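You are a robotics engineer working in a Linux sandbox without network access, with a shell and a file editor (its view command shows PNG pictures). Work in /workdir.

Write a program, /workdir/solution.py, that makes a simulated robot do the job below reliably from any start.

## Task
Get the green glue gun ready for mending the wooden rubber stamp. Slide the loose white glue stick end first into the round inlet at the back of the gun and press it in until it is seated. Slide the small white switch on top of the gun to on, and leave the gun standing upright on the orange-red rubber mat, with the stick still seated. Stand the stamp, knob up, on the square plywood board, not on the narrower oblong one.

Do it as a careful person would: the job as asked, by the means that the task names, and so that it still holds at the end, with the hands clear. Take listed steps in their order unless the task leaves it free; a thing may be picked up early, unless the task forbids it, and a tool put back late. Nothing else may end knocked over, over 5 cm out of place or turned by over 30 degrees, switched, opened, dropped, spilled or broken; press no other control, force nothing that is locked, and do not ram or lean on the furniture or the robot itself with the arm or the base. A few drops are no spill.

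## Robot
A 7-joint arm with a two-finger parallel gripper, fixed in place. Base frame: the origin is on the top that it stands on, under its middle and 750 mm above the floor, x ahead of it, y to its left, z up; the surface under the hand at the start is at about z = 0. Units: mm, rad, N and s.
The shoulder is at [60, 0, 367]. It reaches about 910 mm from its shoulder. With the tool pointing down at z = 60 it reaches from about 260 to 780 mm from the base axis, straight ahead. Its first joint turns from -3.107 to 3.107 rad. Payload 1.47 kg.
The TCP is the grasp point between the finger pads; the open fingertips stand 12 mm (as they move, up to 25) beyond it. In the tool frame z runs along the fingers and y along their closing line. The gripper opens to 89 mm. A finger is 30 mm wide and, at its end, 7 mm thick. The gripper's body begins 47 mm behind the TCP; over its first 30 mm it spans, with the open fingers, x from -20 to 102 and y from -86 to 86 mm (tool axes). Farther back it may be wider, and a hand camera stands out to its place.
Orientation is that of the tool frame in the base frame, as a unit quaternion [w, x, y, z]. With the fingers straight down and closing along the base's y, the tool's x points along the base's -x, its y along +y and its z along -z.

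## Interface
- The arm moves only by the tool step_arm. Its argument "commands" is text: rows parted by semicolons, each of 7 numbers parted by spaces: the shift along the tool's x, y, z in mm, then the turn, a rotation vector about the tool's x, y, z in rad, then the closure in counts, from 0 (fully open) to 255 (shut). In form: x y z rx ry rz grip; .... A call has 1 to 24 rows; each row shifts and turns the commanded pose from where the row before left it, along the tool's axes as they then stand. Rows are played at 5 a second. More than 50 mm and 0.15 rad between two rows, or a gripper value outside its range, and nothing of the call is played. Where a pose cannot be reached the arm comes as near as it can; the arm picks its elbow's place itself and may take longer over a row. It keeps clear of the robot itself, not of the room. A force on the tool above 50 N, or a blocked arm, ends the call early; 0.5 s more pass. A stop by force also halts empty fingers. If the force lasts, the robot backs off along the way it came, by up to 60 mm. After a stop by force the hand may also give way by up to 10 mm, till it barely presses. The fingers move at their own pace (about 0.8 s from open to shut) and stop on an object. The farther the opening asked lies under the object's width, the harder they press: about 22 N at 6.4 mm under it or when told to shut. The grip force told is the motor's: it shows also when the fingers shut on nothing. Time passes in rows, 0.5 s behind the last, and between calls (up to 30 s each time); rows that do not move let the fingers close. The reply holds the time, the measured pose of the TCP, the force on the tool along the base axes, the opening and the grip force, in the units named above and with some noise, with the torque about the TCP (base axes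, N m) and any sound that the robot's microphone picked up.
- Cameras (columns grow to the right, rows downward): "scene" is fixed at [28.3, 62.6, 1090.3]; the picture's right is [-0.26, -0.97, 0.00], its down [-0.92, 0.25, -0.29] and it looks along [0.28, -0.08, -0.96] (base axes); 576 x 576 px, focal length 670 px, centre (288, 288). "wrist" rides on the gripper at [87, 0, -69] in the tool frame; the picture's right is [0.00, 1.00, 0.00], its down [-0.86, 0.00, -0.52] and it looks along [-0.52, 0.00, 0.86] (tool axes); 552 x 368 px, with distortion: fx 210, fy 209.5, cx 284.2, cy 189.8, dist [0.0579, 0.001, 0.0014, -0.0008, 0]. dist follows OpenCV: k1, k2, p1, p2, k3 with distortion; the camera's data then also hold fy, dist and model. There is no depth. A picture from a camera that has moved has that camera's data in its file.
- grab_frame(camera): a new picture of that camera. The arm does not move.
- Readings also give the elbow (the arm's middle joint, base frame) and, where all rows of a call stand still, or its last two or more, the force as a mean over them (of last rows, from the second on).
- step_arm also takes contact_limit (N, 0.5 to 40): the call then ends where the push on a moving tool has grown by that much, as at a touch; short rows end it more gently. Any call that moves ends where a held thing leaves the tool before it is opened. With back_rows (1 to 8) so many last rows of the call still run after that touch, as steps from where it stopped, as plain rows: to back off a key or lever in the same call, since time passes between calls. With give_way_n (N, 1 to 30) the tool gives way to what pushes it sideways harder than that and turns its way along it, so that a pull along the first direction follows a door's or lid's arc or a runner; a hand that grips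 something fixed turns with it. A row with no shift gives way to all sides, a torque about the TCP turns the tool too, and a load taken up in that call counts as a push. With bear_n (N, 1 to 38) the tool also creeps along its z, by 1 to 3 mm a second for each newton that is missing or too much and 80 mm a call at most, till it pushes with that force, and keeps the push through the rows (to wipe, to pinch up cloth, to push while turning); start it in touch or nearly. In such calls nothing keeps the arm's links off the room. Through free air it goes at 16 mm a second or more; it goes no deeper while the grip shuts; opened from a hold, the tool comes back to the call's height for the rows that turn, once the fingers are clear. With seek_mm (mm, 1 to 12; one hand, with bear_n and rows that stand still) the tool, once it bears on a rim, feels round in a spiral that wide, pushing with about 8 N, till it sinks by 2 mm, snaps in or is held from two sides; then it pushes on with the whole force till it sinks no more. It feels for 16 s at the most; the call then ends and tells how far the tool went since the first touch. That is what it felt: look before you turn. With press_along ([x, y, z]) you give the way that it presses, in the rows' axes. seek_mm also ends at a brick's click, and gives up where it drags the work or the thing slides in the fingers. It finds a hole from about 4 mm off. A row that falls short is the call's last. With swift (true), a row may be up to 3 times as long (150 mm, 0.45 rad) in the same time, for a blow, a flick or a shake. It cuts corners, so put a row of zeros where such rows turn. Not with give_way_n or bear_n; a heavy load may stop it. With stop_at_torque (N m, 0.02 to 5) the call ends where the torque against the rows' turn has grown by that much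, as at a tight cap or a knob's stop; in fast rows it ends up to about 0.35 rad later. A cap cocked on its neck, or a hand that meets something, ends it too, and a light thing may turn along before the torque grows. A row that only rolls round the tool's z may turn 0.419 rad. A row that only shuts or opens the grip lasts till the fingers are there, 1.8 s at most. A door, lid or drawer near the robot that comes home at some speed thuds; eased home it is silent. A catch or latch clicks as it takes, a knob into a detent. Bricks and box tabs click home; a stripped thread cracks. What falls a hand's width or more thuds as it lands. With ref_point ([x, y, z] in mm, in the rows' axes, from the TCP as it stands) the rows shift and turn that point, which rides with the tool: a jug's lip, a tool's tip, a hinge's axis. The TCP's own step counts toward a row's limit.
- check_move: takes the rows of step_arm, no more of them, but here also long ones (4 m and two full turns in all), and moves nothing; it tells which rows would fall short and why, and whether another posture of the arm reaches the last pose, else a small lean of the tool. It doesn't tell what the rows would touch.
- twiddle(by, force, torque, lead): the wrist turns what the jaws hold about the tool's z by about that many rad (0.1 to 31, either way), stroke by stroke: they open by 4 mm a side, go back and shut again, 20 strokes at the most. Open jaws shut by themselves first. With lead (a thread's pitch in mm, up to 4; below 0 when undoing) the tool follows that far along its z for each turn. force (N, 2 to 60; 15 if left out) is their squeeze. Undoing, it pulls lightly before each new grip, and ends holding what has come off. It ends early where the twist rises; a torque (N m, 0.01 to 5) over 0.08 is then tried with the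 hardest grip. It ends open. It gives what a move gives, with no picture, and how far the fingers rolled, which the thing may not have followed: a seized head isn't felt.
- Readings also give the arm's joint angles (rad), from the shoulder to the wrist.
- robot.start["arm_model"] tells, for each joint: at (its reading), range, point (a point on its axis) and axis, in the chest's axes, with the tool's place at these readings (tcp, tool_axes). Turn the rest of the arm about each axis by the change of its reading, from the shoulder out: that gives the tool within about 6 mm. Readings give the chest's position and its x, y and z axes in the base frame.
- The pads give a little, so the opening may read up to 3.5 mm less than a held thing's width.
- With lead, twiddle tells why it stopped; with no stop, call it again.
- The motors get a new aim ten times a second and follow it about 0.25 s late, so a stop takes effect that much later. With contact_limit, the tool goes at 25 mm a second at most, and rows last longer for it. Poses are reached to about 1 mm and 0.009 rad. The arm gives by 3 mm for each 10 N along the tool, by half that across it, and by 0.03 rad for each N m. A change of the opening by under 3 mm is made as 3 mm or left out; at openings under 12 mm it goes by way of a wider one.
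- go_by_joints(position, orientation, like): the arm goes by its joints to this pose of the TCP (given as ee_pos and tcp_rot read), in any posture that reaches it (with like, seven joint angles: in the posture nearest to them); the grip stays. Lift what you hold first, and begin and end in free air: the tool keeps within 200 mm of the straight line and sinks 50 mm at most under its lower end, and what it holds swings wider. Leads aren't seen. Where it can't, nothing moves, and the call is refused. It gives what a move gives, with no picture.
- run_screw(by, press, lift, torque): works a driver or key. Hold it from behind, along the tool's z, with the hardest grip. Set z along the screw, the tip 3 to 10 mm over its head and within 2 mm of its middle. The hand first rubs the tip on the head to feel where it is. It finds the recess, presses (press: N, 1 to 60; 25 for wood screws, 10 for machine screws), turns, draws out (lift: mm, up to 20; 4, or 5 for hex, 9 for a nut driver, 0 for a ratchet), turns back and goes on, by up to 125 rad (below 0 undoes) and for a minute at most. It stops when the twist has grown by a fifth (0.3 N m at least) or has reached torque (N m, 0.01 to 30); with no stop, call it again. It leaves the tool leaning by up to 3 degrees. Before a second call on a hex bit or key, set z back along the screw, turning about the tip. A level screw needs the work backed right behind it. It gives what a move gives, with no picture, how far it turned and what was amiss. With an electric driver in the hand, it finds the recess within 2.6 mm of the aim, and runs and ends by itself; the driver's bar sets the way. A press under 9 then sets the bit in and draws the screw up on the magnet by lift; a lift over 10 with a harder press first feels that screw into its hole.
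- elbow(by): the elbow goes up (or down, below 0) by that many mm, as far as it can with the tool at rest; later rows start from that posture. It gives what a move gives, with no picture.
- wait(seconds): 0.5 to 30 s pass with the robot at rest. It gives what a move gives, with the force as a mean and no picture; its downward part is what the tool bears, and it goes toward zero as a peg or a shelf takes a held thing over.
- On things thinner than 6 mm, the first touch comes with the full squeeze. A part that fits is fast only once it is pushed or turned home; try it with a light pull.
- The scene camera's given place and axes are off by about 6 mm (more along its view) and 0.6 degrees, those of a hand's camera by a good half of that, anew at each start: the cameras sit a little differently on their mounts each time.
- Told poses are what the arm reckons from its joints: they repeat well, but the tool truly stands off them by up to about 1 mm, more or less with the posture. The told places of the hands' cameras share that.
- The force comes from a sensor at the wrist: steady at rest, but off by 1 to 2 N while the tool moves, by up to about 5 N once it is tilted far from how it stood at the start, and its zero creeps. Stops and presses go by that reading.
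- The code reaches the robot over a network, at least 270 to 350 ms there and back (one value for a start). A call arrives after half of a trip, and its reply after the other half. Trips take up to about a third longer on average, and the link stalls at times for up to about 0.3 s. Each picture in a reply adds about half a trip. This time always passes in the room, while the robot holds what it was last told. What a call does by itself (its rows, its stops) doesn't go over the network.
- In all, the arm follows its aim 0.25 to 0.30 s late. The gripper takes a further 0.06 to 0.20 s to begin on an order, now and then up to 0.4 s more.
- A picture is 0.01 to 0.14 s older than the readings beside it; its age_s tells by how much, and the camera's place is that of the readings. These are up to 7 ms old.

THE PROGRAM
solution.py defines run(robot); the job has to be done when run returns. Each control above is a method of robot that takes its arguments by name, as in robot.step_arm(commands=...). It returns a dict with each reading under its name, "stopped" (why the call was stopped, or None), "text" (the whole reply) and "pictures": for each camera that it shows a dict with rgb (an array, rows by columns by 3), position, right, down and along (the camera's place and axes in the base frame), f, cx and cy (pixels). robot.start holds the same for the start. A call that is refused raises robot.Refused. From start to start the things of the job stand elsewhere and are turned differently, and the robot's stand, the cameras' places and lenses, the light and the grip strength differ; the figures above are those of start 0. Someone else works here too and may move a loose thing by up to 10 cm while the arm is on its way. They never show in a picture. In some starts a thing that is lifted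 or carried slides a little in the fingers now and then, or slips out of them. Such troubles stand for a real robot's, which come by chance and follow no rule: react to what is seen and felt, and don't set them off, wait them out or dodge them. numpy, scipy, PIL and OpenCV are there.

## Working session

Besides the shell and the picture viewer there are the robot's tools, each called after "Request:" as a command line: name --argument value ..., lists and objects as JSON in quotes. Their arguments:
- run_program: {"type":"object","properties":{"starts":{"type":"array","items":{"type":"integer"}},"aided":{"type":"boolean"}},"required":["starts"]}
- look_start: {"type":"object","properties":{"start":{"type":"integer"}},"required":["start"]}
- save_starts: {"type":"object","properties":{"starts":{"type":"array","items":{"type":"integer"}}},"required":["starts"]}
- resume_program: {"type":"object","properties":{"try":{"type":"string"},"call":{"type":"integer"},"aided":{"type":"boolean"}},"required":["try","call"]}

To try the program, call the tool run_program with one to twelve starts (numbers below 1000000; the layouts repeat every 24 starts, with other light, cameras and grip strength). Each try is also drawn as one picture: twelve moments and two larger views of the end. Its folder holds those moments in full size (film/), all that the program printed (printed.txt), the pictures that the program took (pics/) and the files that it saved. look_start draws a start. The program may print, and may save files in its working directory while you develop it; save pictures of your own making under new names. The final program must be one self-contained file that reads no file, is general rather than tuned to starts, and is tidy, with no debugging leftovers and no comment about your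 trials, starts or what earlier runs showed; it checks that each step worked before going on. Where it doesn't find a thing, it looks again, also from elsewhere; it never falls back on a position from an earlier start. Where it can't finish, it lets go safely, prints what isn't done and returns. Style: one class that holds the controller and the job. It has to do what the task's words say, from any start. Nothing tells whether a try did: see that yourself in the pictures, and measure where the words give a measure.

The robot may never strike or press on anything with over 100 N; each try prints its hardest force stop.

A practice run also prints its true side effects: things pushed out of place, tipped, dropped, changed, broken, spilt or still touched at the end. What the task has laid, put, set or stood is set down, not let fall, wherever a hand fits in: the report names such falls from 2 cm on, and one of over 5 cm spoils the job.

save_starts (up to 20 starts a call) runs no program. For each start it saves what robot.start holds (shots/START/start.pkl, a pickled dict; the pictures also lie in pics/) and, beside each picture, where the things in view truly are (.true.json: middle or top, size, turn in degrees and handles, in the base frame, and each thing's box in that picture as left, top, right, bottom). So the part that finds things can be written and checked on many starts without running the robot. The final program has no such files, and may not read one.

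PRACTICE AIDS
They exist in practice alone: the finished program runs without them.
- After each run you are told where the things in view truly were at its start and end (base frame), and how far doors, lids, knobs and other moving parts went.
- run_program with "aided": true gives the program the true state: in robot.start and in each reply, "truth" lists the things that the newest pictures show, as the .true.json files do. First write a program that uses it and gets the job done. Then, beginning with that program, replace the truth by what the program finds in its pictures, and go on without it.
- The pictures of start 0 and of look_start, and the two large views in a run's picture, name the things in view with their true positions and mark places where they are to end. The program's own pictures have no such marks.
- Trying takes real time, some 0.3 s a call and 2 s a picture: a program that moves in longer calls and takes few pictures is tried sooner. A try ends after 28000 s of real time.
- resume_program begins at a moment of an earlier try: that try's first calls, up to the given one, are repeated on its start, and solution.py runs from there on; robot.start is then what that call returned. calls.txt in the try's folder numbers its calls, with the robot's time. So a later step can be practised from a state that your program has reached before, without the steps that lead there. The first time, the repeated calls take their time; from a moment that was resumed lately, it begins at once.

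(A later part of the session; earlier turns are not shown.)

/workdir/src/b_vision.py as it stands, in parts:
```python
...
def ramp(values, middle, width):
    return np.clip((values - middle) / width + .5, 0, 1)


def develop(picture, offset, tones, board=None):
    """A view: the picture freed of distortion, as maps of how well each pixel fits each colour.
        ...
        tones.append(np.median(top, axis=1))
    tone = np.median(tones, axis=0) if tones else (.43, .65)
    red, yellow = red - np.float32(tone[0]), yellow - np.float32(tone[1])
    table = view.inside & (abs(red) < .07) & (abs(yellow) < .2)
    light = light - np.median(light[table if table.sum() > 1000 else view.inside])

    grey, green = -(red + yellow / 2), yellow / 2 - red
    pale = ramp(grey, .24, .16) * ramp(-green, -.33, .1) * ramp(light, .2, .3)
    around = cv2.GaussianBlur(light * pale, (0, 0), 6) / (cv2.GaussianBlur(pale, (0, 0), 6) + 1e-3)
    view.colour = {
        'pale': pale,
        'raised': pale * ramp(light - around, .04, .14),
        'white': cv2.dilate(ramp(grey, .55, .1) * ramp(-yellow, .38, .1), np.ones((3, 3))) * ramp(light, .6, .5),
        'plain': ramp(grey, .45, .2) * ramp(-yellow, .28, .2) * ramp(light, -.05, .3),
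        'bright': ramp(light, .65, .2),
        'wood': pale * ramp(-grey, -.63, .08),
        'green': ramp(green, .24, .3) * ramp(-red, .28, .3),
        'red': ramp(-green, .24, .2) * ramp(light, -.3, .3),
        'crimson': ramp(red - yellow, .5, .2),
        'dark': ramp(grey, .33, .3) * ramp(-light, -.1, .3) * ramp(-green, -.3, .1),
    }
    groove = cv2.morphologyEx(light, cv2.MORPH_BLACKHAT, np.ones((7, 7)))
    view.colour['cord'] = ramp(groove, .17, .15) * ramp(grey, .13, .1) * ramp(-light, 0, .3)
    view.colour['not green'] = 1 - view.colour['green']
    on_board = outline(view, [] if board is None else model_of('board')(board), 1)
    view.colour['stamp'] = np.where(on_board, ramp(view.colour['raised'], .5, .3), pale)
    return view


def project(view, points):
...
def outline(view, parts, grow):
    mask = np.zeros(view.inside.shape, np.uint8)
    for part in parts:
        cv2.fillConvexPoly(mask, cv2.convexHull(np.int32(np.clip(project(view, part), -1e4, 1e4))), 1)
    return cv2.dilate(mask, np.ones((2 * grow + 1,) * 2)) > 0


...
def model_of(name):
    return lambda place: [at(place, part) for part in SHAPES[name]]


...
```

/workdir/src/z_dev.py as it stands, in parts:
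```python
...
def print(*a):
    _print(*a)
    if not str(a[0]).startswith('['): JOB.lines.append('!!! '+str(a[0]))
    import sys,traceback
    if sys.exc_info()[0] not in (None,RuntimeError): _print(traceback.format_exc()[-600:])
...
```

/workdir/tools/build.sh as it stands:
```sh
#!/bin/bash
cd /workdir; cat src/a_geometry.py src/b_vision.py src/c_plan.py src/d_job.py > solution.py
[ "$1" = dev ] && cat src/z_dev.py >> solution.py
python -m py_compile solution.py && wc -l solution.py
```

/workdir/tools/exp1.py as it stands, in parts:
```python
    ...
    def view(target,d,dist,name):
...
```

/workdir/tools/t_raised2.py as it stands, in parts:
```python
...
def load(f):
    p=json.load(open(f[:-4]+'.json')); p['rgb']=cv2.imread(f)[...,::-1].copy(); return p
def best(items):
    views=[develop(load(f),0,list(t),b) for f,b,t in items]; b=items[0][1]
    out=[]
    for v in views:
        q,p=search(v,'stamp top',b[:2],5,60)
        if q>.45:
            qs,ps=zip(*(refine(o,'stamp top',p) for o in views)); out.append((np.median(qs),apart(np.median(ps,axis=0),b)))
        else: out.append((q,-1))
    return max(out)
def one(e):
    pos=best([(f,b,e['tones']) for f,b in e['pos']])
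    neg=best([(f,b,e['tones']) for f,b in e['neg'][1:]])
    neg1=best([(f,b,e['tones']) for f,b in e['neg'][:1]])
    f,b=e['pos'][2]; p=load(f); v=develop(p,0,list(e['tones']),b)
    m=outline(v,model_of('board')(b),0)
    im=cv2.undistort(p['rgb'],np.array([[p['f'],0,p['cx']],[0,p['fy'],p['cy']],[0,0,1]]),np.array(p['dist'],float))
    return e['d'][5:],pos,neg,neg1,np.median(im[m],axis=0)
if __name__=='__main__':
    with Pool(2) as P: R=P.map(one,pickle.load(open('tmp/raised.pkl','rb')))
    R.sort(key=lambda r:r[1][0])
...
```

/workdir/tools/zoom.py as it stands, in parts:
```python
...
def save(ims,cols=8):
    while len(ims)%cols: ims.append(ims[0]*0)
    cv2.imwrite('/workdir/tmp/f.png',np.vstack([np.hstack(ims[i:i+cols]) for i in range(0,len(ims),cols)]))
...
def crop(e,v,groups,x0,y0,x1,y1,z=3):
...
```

View /workdir/runs/054_start30605/film.png

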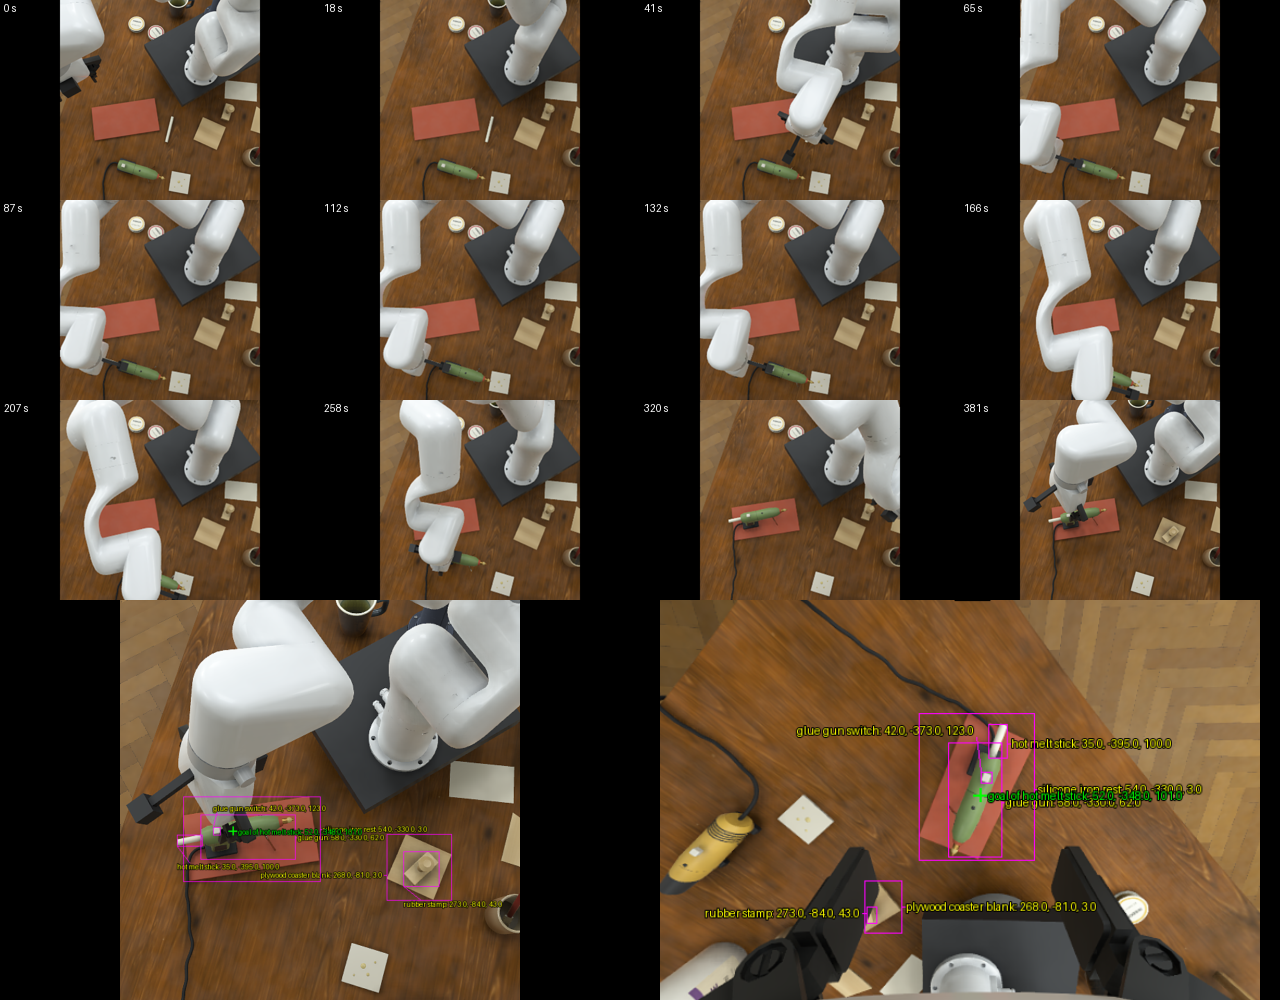

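```bash
cd /workdir && sed -n 35,135p runs/054_start30605/calls.txt | cut -c1-60 | awk '{printf "%s %s %s | ", $1,$2,$4} END{print ""}'; ls runs/054_start30605/pics | grep png | tr '\n' ' '
```

```text
35 47.7 grab_frame | 36 49.1 step_arm | 37 50.4 step_arm | 38 53.0 step_arm | 39 54.3 step_arm | 40 55.8 step_arm | 41 57.5 step_arm | 42 57.9 grab_frame | 43 58.4 check_move | 44 62.3 step_arm | 45 62.6 grab_frame | 46 64.8 step_arm | 47 67.3 step_arm | 48 67.6 grab_frame | 49 69.1 step_arm | 50 69.4 grab_frame | 51 70.9 step_arm | 52 72.1 step_arm | 53 74.2 step_arm | 54 74.6 grab_frame | 55 76.2 step_arm | 56 76.5 grab_frame | 57 78.0 step_arm | 58 79.3 step_arm | 59 79.6 grab_frame | 60 81.1 step_arm | 61 82.3 step_arm | 62 83.6 step_arm | 63 84.9 step_arm | 64 86.2 step_arm | 65 87.4 step_arm | 66 89.5 step_arm | 67 89.8 grab_frame | 68 91.5 step_arm | 69 91.8 grab_frame | 70 93.3 step_arm | 71 93.6 grab_frame | 72 95.0 step_arm | 73 96.3 step_arm | 74 97.6 step_arm | 75 99.7 step_arm | 76 100.0 grab_frame | 77 101.7 step_arm | 78 101.9 grab_frame | 79 103.4 step_arm | 80 103.7 grab_frame | 81 105.2 step_arm | 82 106.4 step_arm | 83 107.7 step_arm | 84 109.8 step_arm | 85 110.0 grab_frame | 86 111.7 step_arm | 87 112.0 grab_frame | 88 113.5 step_arm | 89 113.8 grab_frame | 90 115.2 step_arm | 91 116.5 step_arm | 92 117.8 step_arm | 93 119.1 step_arm | 94 120.3 step_arm | 95 121.6 step_arm | 96 123.7 step_arm | 97 124.1 grab_frame | 98 125.7 step_arm | 99 126.0 grab_frame | 100 127.5 step_arm | 101 127.8 grab_frame | 102 130.1 step_arm | 103 130.4 grab_frame | 104 132.0 step_arm | 105 132.3 grab_frame | 106 133.8 step_arm | 107 134.1 grab_frame | 108 135.5 step_arm | 109 136.8 step_arm | 110 138.0 step_arm | 111 139.3 step_arm | 112 140.6 step_arm | 113 141.8 step_arm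 | 114 143.9 step_arm | 115 144.2 grab_frame | 116 145.9 step_arm | 117 146.3 grab_frame | 118 147.7 step_arm | 119 148.0 grab_frame | 120 149.5 step_arm | 121 151.5 step_arm | 122 151.8 grab_frame | 123 154.9 step_arm | 124 155.2 grab_frame | 125 156.6 step_arm | 126 157.9 step_arm | 127 159.4 step_arm | 128 159.7 check_move | 129 161.4 step_arm | 130 163.2 step_arm | 131 163.6 grab_frame | 132 165.6 step_arm | 133 165.9 check_move | 134 168.0 step_arm | 135 170.6 step_arm | 
000_scene.png 000_wrist.png 005_wrist.png 007_scene.png 010_wrist.png 014_wrist.png 017_wrist.png 021_wrist.png 024_wrist.png 025_scene.png 031_wrist.png 035_wrist.png 042_wrist.png 050_wrist.png 054_wrist.png 058_wrist.png 060_wrist.png 065_wrist.png 068_wrist.png 071_wrist.png 081_wrist.png 083_wrist.png 086_wrist.png 092_wrist.png 094_wrist.png 096_wrist.png 102_wrist.png 105_wrist.png 107_wrist.png 116_wrist.png 119_wrist.png 121_wrist.png 123_wrist.png 126_wrist.png 128_wrist.png 137_wrist.png 139_wrist.png 142_wrist.png 145_wrist.png 147_wrist.png 155_wrist.png 169_wrist.png 174_wrist.png 187_wrist.png 201_wrist.png 204_wrist.png 207_wrist.png 211_wrist.png 216_wrist.png 223_wrist.png 226_wrist.png 228_wrist.png 230_wrist.png 232_wrist.png 235_wrist.png 237_wrist.png 239_wrist.png 241_wrist.png 243_wrist.png 245_wrist.png 247_wrist.png 250_wrist.png 251_wrist.png 262_wrist.png 265_wrist.png 273_wrist.png 276_wrist.png 279_wrist.png 285_wrist.png 297_wrist.png 306_wrist.png 314_wrist.png 317_wrist.png 320_wrist.png 325_wrist.png 
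```

```bash
cd /workdir && python3 - <<'E'
from PIL import Image
names=['042','050','054','058','060','065','071','086','096','142','147','155']
ims=[Image.open(f'runs/054_start30605/pics/{n}_wrist.png').convert('RGB').crop((184,20,384,300)).resize((300,420),Image.LANCZOS) for n in names]
W,H=ims[0].size
sheet=Image.new('RGB',(W*6,H*2))
for i,im in enumerate(ims): sheet.paste(im,((i%6)*W,(i//6)*H))
sheet.save('tmp/sheet_30605.png')
import json
for n in names: print(n,json.load(open(f'runs/054_start30605/pics/{n}_wrist.json'))['position'])
E
python3 - <<'E'
import glob,json,os
# number of entries tried per run: pictures with the camera low behind the gun
for d in sorted(glob.glob('/workdir/runs/04[4-9]_*')+glob.glob('/workdir/runs/05[34]_*')):
    fs=sorted(glob.glob(d+'/pics/*_wrist.json'),key=lambda f:int(os.path.basename(f).split('_')[0]))
    z=[json.load(open(f))['position'][2] for f in fs]
    n=0;started=False
    for v in z:
        if 180<v<193: n+=1;started=True
        elif started: break
    print(os.path.basename(d)[4:].replace('start',''),n,end='; ')
E
```

```text
042 [229.9, -257.3, 182.0]
050 [228.3, -254.9, 121.7]
054 [274.7, -354.8, 250.3]
058 [208.0, -414.8, 187.6]
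060 [214.2, -412.6, 187.3]
065 [220.5, -406.0, 187.7]
071 [218.2, -409.8, 188.4]
086 [222.1, -407.1, 185.6]
096 [224.3, -403.1, 191.2]
142 [242.7, -389.8, 191.7]
147 [277.2, -356.4, 191.8]
155 [355.4, -323.2, 300.0]
121 0; 112 1; 121 1; 121 1; 124 1; 125 1; 126 1; 127 1; 128 1; 129 1; 130 1; 131 1; 132 1; 133 1; 134 1; 135 4; 136 1; 137 1; 138 1; 139 1; 140 1; 141 1; 142 1; 143 1; 144 1; 145 1; 146 1; 147 1; 1012 1; 10165 1; 11182 1; 12199 1; 2029 1; 3046 1; 4063 1; 5080 1; 6097 1; 7114 1; 8131 1; 9148 1; 20004 1; 20125 1; 20246 1; 20367 1; 20488 1; 20609 1; 20730 1; 20851 1; 20972 1; 21093 1; 21214 1; 21335 1; 30000 1; 30121 1; 30242 1; 30363 1; 30484 1; 30605 1; 30726 1; 30847 1; 30968 1; 31089 1; 31210 1; 31331 1; 
```

View /workdir/tmp/sheet_30605.png

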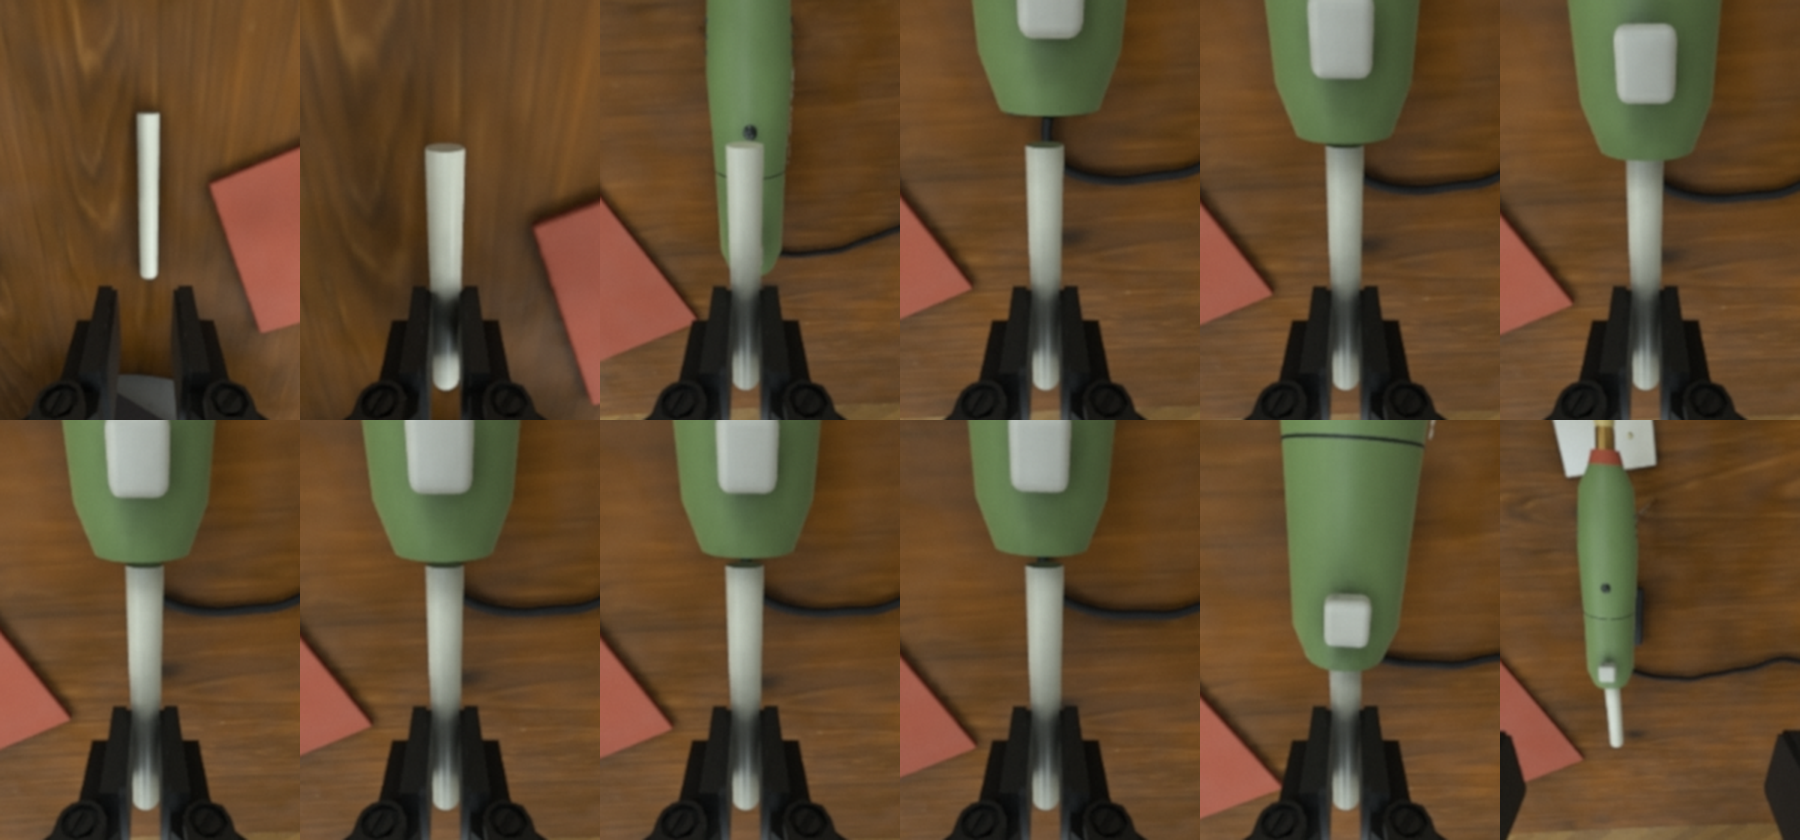

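```bash
cd /workdir && python3 - <<'E'
import glob,json,os
for d in sorted(glob.glob('/workdir/runs/04[4-9]_*')+glob.glob('/workdir/runs/05[34]_*')):
    fs=sorted(glob.glob(d+'/pics/*_wrist.json'),key=lambda f:int(os.path.basename(f).split('_')[0]))
    z=[json.load(open(f))['position'][2] for f in fs]
    k=next((i for i,v in enumerate(z) if 240<v<258),None)
    if k is None: continue
    while 240<z[k]<258: k+=1
    n=0
    while k+n<len(z) and 180<z[k+n]<196: n+=1
    print(os.path.basename(d)[4:].replace('start',''),(n-1)//3,end='; ')
E
python3 - <<'E'
from PIL import Image
import glob,json,os
ims=[]
for d in ['054_start30605','054_start30000','054_start30363','054_start30484','054_start30726','053_start20125']:
    fs=sorted(glob.glob('/workdir/runs/'+d+'/pics/*_wrist.json'),key=lambda f:int(os.path.basename(f).split('_')[0]))
    z=[json.load(open(f))['position'][2] for f in fs]
    k=next(i for i,v in enumerate(z) if 240<v<258)
    print(d,z[k-2:k+3])
    ims.append(Image.open(fs[k+1][:-4]+'png').convert('RGB').crop((234,80,334,300)).resize((300,660),Image.LANCZOS))
sheet=Image.new('RGB',(1800,660))
for i,im in enumerate(ims): sheet.paste(im,(i*300,0))
sheet.save('/workdir/tmp/sheet_sticks.png')
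E
```

```text
112 1; 121 1; 121 1; 124 1; 125 1; 126 1; 127 1; 128 1; 129 1; 130 1; 131 1; 132 1; 133 1; 134 1; 135 1; 136 1; 137 1; 138 1; 139 1; 140 1; 141 1; 142 1; 143 1; 144 1; 145 1; 146 1; 147 3; 1012 1; 10165 1; 11182 1; 12199 1; 2029 1; 3046 1; 4063 1; 5080 1; 6097 1; 7114 1; 8131 1; 9148 1; 20004 1; 20125 3; 20246 1; 20367 1; 20488 4; 20609 1; 20730 1; 20851 1; 20972 1; 21093 1; 21214 1; 21335 1; 30000 1; 30121 1; 30242 1; 30363 1; 30484 1; 30605 8; 30726 1; 30847 1; 30968 1; 31089 1; 31210 4; 31331 1; 054_start30605 [182.0, 121.7, 250.3, 187.6, 187.3]
054_start30000 [181.1, 120.9, 248.7, 186.6, 185.4]
054_start30363 [181.4, 120.5, 250.6, 186.1, 185.1]
054_start30484 [182.4, 120.9, 251.1, 186.3, 185.5]
054_start30726 [181.8, 120.6, 250.0, 187.0, 186.9]
053_start20125 [181.8, 121.3, 250.2, 186.0, 187.0]
```

View /workdir/tmp/sheet_sticks.png

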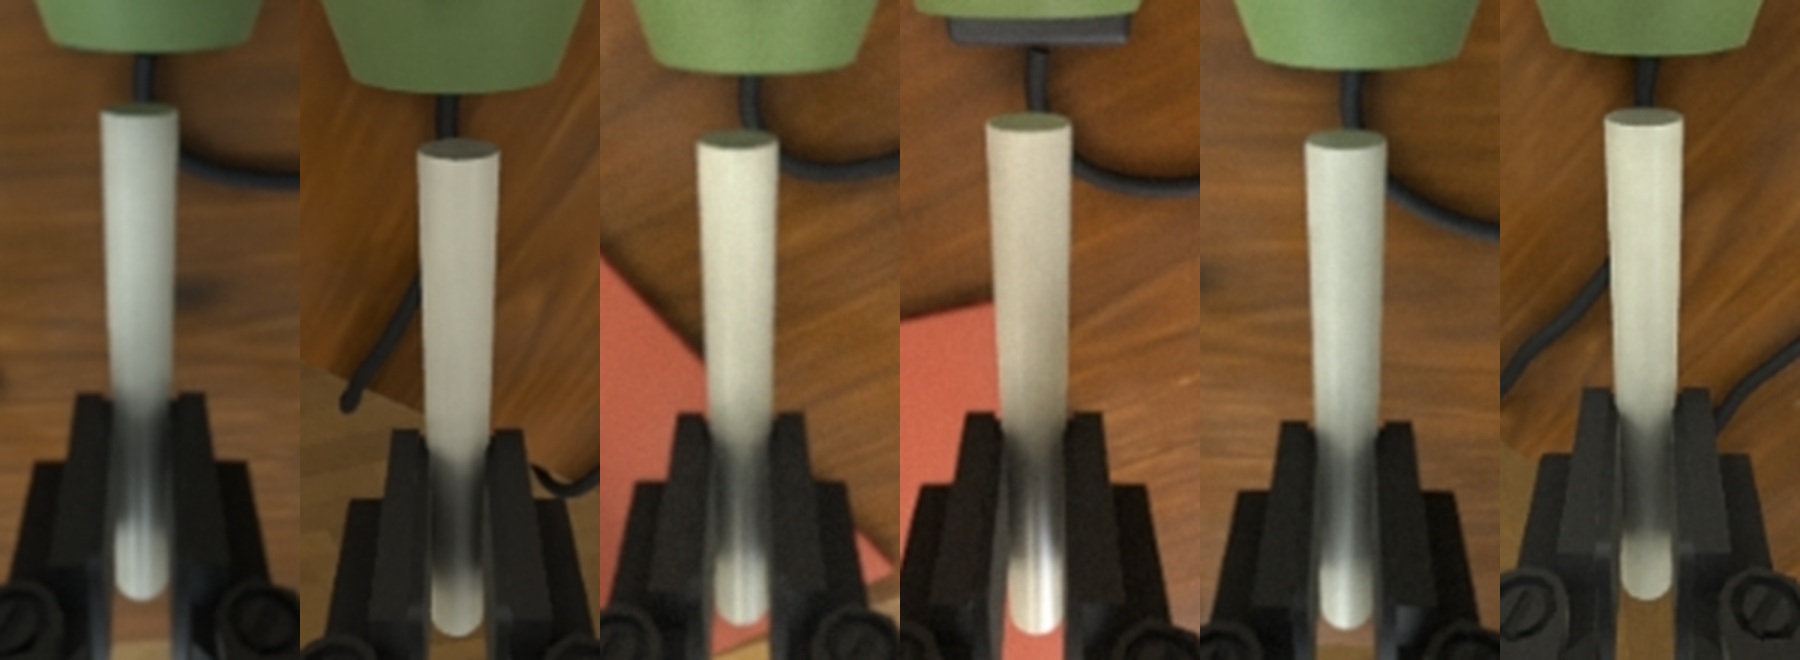

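```bash
cd /workdir && python3 - <<'E'
s=open('src/b_vision.py').read()
old="""    around = cv2.GaussianBlur(light * pale, (0, 0), 6) / (cv2.GaussianBlur(pale, (0, 0), 6) + 1e-3)
"""
new="""    on_board = outline(view, [] if board is None else model_of('board')(board), 1)
    washed_out = on_board.any() and np.median(image[on_board, 1]) > 235
    shade = light - yellow if washed_out else light    # blue is the last colour to be overexposed
    around = cv2.GaussianBlur(shade * pale, (0, 0), 6) / (cv2.GaussianBlur(pale, (0, 0), 6) + 1e-3)
"""
assert old in s
s=s.replace(old,new).replace("ramp(light - around, .04, .14)","ramp(shade - around, .04, .14)")
old2="""    on_board = outline(view, [] if board is None else model_of('board')(board), 1)
    view.colour['stamp']"""
assert old2 in s
s=s.replace(old2,"    view.colour['stamp']")
open('src/b_vision.py','w').write(s)
t=open('tools/t_raised2.py').read()
t=t.replace("def best(items):\n    views=[develop(load(f),0,list(t),b) for f,b,t in items]","G=float(os.environ.get('G',0))\ndef bright(p,g):\n    p['rgb']=np.clip(p['rgb']*g,0,255).astype(np.uint8); return p\ndef best(items,g=1.):\n    views=[develop(bright(load(f),g),0,list(t) if g==1 else [],b) for f,b,t in items]")
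t=t.replace("""def one(e):
    pos=best([(f,b,e['tones']) for f,b in e['pos']])
    neg=best([(f,b,e['tones']) for f,b in e['neg'][1:]])
    neg1=best([(f,b,e['tones']) for f,b in e['neg'][:1]])
""","def one(e):\n")
t=t.replace("    return e['d'][5:]","""    g=G/np.median(im[m],axis=0)[1] if G else 1.
    pos=best([(f,b,e['tones']) for f,b in e['pos']],g)
    neg=best([(f,b,e['tones']) for f,b in e['neg'][1:]],g)
    neg1=best([(f,b,e['tones']) for f,b in e['neg'][:1]],g)
    return e['d'][5:]""")
t=t.replace("pickle.load(open('tmp/raised.pkl','rb')))","[e for e in pickle.load(open('tmp/raised.pkl','rb')) if int(e['d'].split('start')[1])%24!=7 and '1012' not in e['d']])").replace("R[:9]:","R[:4]:")
open('tools/t_raised2.py','w').write(t)
E
export OMP_NUM_THREADS=1 OPENBLAS_NUM_THREADS=1; python3 tools/t_raised2.py; for G in 230 242 255; do echo G=$G; G=$G python3 tools/t_raised2.py | grep -v bright; done
```

```text
048_start136 pos 0.64 off 1 [214. 193. 147.]
054_start31210 pos 0.64 off 1 [189. 158. 108.]
048_start147 pos 0.69 off 2 [184. 160. 114.]
048_start138 pos 0.70 off 1 [177. 150. 104.]
median pos 0.81 off []
neg3 ['047_start134 0.66 82', '047_start132 0.62 143', '053_start20004 0.61 137', '053_start20246 0.61 85', '049_start7114 0.46 18', '048_start145 0.46 122', '047_start124 0.44 -1', '054_start30121 0.43 114', '047_start128 0.43 -1']
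neg1 ['047_start134 0.80 82', '047_start125 0.43 -1', '053_start20851 0.43 -1', '054_start30242 0.38 -1']
bright ['054_start30242 0.78 [255 251 191]', '047_start131 0.88 [253 217 146]', '048_start136 0.64 [214 193 147]', '049_start10165 0.87 [202 182 138]', '045_start121 0.77 [221 181 132]', '048_start143 0.84 [195 178 131]', '049_start5080 0.79 [209 177 126]', '049_start2029 0.87 [207 176 133]', '048_start139 0.82 [211 175 126]', '048_start145 0.85 [207 175 128]']
G=230
054_start30242 pos 0.49 off 2 [255. 251. 191.]
048_start147 pos 0.55 off 2 [184. 160. 114.]
053_start20488 pos 0.62 off 3 [196. 171. 126.]
048_start136 pos 0.63 off 1 [214. 193. 147.]
median pos 0.75 off []
neg3 ['047_start134 0.75 82', '053_start20246 0.69 85', '053_start20972 0.64 40', '054_start31210 0.58 35', '047_start132 0.56 148', '047_start130 0.54 33', '053_start20004 0.49 136', '048_start137 0.47 48', '049_start7114 0.46 34']
neg1 ['047_start125 0.44 -1', '047_start135 0.41 -1', '048_start143 0.41 -1', '053_start20367 0.39 -1']
G=242
048_start147 pos 0.51 off 2 [184. 160. 114.]
049_start8131 pos 0.53 off 1 [187. 159. 113.]
053_start21093 pos 0.57 off 2 [157. 123.  81.]
048_start140 pos 0.61 off 3 [167. 137.  93.]
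median pos 0.78 off []
neg3 ['047_start134 0.75 82', '053_start20246 0.71 85', '053_start20972 0.63 40', '054_start31210 0.60 28', '047_start132 0.56 148', '047_start130 0.54 35', '048_start137 0.48 48', '049_start7114 0.46 29', '054_start31331 0.46 44']
neg1 ['048_start139 0.51 96', '047_start125 0.45 104', '048_start143 0.41 -1', '047_start135 0.41 -1']
G=255
047_start128 pos 0.67 off 2 [207. 163. 110.]
048_start136 pos 0.68 off 1 [214. 193. 147.]
045_start112 pos 0.69 off 2 [194. 167. 118.]
054_start31210 pos 0.71 off 1 [189. 158. 108.]
median pos 0.82 off []
neg3 ['047_start134 0.74 82', '053_start20246 0.73 85', '053_start20972 0.62 40', '054_start31210 0.61 35', '047_start130 0.54 34', '048_start137 0.47 47', '054_start31331 0.46 44', '047_start132 0.46 149', '049_start7114 0.46 35']
neg1 ['048_start139 0.50 96', '047_start125 0.47 104', '053_start20367 0.41 -1', '048_start143 0.41 -1']
```

```bash
cd /workdir && sed -i 's/np.median(image\[on_board, 1\]) > 235/np.median(image[on_board, 1]) > 222/' src/b_vision.py && export OMP_NUM_THREADS=1 OPENBLAS_NUM_THREADS=1; python3 tools/t_raised2.py| cut -c1-200; for G in 220 230 242; do echo G=$G; G=$G python3 tools/t_raised2.py | grep -v bright | cut -c1-200; done; tools/build.sh && diff solution.py tmp/solution_v4.py; cp solution.py tmp/solution_v5.py
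```

```text
048_start136 pos 0.64 off 1 [214. 193. 147.]
054_start31210 pos 0.64 off 1 [189. 158. 108.]
048_start147 pos 0.69 off 2 [184. 160. 114.]
048_start138 pos 0.70 off 1 [177. 150. 104.]
median pos 0.81 off []
neg3 ['047_start134 0.66 82', '047_start132 0.62 143', '053_start20004 0.61 137', '053_start20246 0.61 85', '049_start7114 0.46 18', '048_start145 0.46 122', '047_start124 0.44 -1', '054_start30121 0.
neg1 ['047_start134 0.80 82', '047_start125 0.43 -1', '053_start20851 0.43 -1', '054_start30242 0.38 -1']
bright ['054_start30242 0.79 [255 251 191]', '047_start131 0.88 [253 217 146]', '048_start136 0.64 [214 193 147]', '049_start10165 0.87 [202 182 138]', '045_start121 0.77 [221 181 132]', '048_start143
G=220
054_start30242 pos 0.49 off 2 [255. 251. 191.]
048_start136 pos 0.62 off 1 [214. 193. 147.]
048_start147 pos 0.67 off 2 [184. 160. 114.]
053_start20488 pos 0.67 off 3 [196. 171. 126.]
median pos 0.80 off []
neg3 ['047_start134 0.75 82', '053_start20246 0.71 85', '053_start20972 0.65 40', '054_start31210 0.63 27', '047_start132 0.55 142', '047_start130 0.54 34', '053_start20004 0.54 136', '049_start7114 0
neg1 ['048_start139 0.51 96', '047_start125 0.43 -1', '047_start135 0.42 -1', '053_start20851 0.41 -1']
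G=230
048_start147 pos 0.60 off 2 [184. 160. 114.]
048_start136 pos 0.68 off 1 [214. 193. 147.]
054_start31210 pos 0.68 off 1 [189. 158. 108.]
054_start30000 pos 0.72 off 1 [176. 152. 109.]
median pos 0.81 off []
neg3 ['047_start134 0.75 82', '053_start20246 0.69 85', '053_start20972 0.64 40', '054_start31210 0.58 35', '047_start132 0.56 148', '047_start130 0.54 33', '053_start20004 0.49 136', '048_start137 0.
neg1 ['048_start139 0.52 96', '047_start125 0.44 -1', '047_start135 0.41 -1', '048_start143 0.41 -1']
G=242
048_start136 pos 0.69 off 1 [214. 193. 147.]
045_start112 pos 0.69 off 2 [194. 167. 118.]
054_start31210 pos 0.70 off 1 [189. 158. 108.]
047_start132 pos 0.72 off 4 [197. 161. 108.]
median pos 0.84 off []
neg3 ['047_start134 0.75 82', '053_start20246 0.71 85', '053_start20972 0.63 40', '054_start31210 0.60 28', '047_start132 0.56 148', '047_start130 0.54 35', '048_start137 0.48 48', '049_start7114 0.46
neg1 ['048_start139 0.51 96', '047_start125 0.45 104', '048_start143 0.41 -1', '047_start135 0.41 -1']
1241 solution.py
154,157c154
<     on_board = outline(view, [] if board is None else model_of('board')(board), 1)
<     washed_out = on_board.any() and np.median(image[on_board, 1]) > 222
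<     shade = light - yellow if washed_out else light    # blue is the last colour to be overexposed
<     around = cv2.GaussianBlur(shade * pale, (0, 0), 6) / (cv2.GaussianBlur(pale, (0, 0), 6) + 1e-3)
---
>     around = cv2.GaussianBlur(light * pale, (0, 0), 6) / (cv2.GaussianBlur(pale, (0, 0), 6) + 1e-3)
160c157
<         'raised': pale * ramp(shade - around, .04, .14),
---
>         'raised': pale * ramp(light - around, .04, .14),
172a170
>     on_board = outline(view, [] if board is None else model_of('board')(board), 1)
```

Request:
run_program --starts '[30242]'

```text
start 30242: the program ran to its end; ended at 392 s after 267 calls; force stops 0; side effects: none; picture: runs/055_start30242/film.png
truly, at the start (base frame, mm): hot melt stick middle [283.0, 42.0, 5.0], turned -135.0 degrees; glue gun inlet top [391.0, -129.0, 95.0], turned 22.0 degrees; glue gun switch middle [425.0, -116.0, 117.0], slid to 0.0 (shut 0.0, open 9.0); rubber stamp middle [219.0, 246.0, 38.0], turned 1.0 degrees; plywood coaster blank middle [422.0, 149.0, 3.0], turned -93.0 degrees; glue gun middle [374.0, -137.0, 56.0], turned -159.0 degrees; iron rest top [112.0, -226.0, 6.0], turned 143.0 degrees; glue gun trigger middle [384.0, -132.0, 56.0], slid to -0.0 (shut 0.0, open 13.0); flat paste brush middle [512.0, 266.0, 87.0], turned 45.0 degrees; dryer switch middle [612.0, 18.0, 58.0], slid to 0.0 (shut 0.0, open 9.0); glue drip tile middle [468.0, -27.0, 3.0], turned 49.0 degrees; glue pump middle [662.0, 299.0, 166.0], slid to -0.0 (shut 0.0, open 13.0)
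truly, at the end (base frame, mm): hot melt stick middle [172.0, -187.0, 100.0], turned -59.0 degrees; glue gun inlet top [130.0, -214.0, 101.0], turned -11.0 degrees; glue gun switch middle [153.0, -200.0, 123.0], slid to 9.0 (shut 0.0, open 9.0); rubber stamp middle [417.0, 145.0, 43.0], turned -80.0 degrees; plywood coaster blank middle [422.0, 149.0, 3.0], turned -93.0 degrees; glue gun middle [113.0, -223.0, 62.0], turned -150.0 degrees; iron rest top [112.0, -226.0, 6.0], turned 143.0 degrees; glue gun trigger middle [123.0, -217.0, 62.0], slid to -0.0 (shut 0.0, open 13.0); silicone iron rest middle [112.0, -226.0, 3.0], turned 143.0 degrees
truly, parts that move: glue gun switch slides from 0 (shut) to 9 (open) mm: 0 at the start, 0 to 9 on the way, 9 at the end; glue gun trigger slides from 0 (shut) to 13 (open) mm: -0 at the start, -0 to -0 on the way, -0 at the end; dryer switch slides from 0 (shut) to 9 (open) mm: 0 at the start, 0 to 0 on the way, 0 at the end; glue pump slides from 0 (shut) to 13 (open) mm: -0 at the start, -0 to -0 on the way, -0 at the end
Setback: the stamp has slipped out of the fingers.
The job is done.
```

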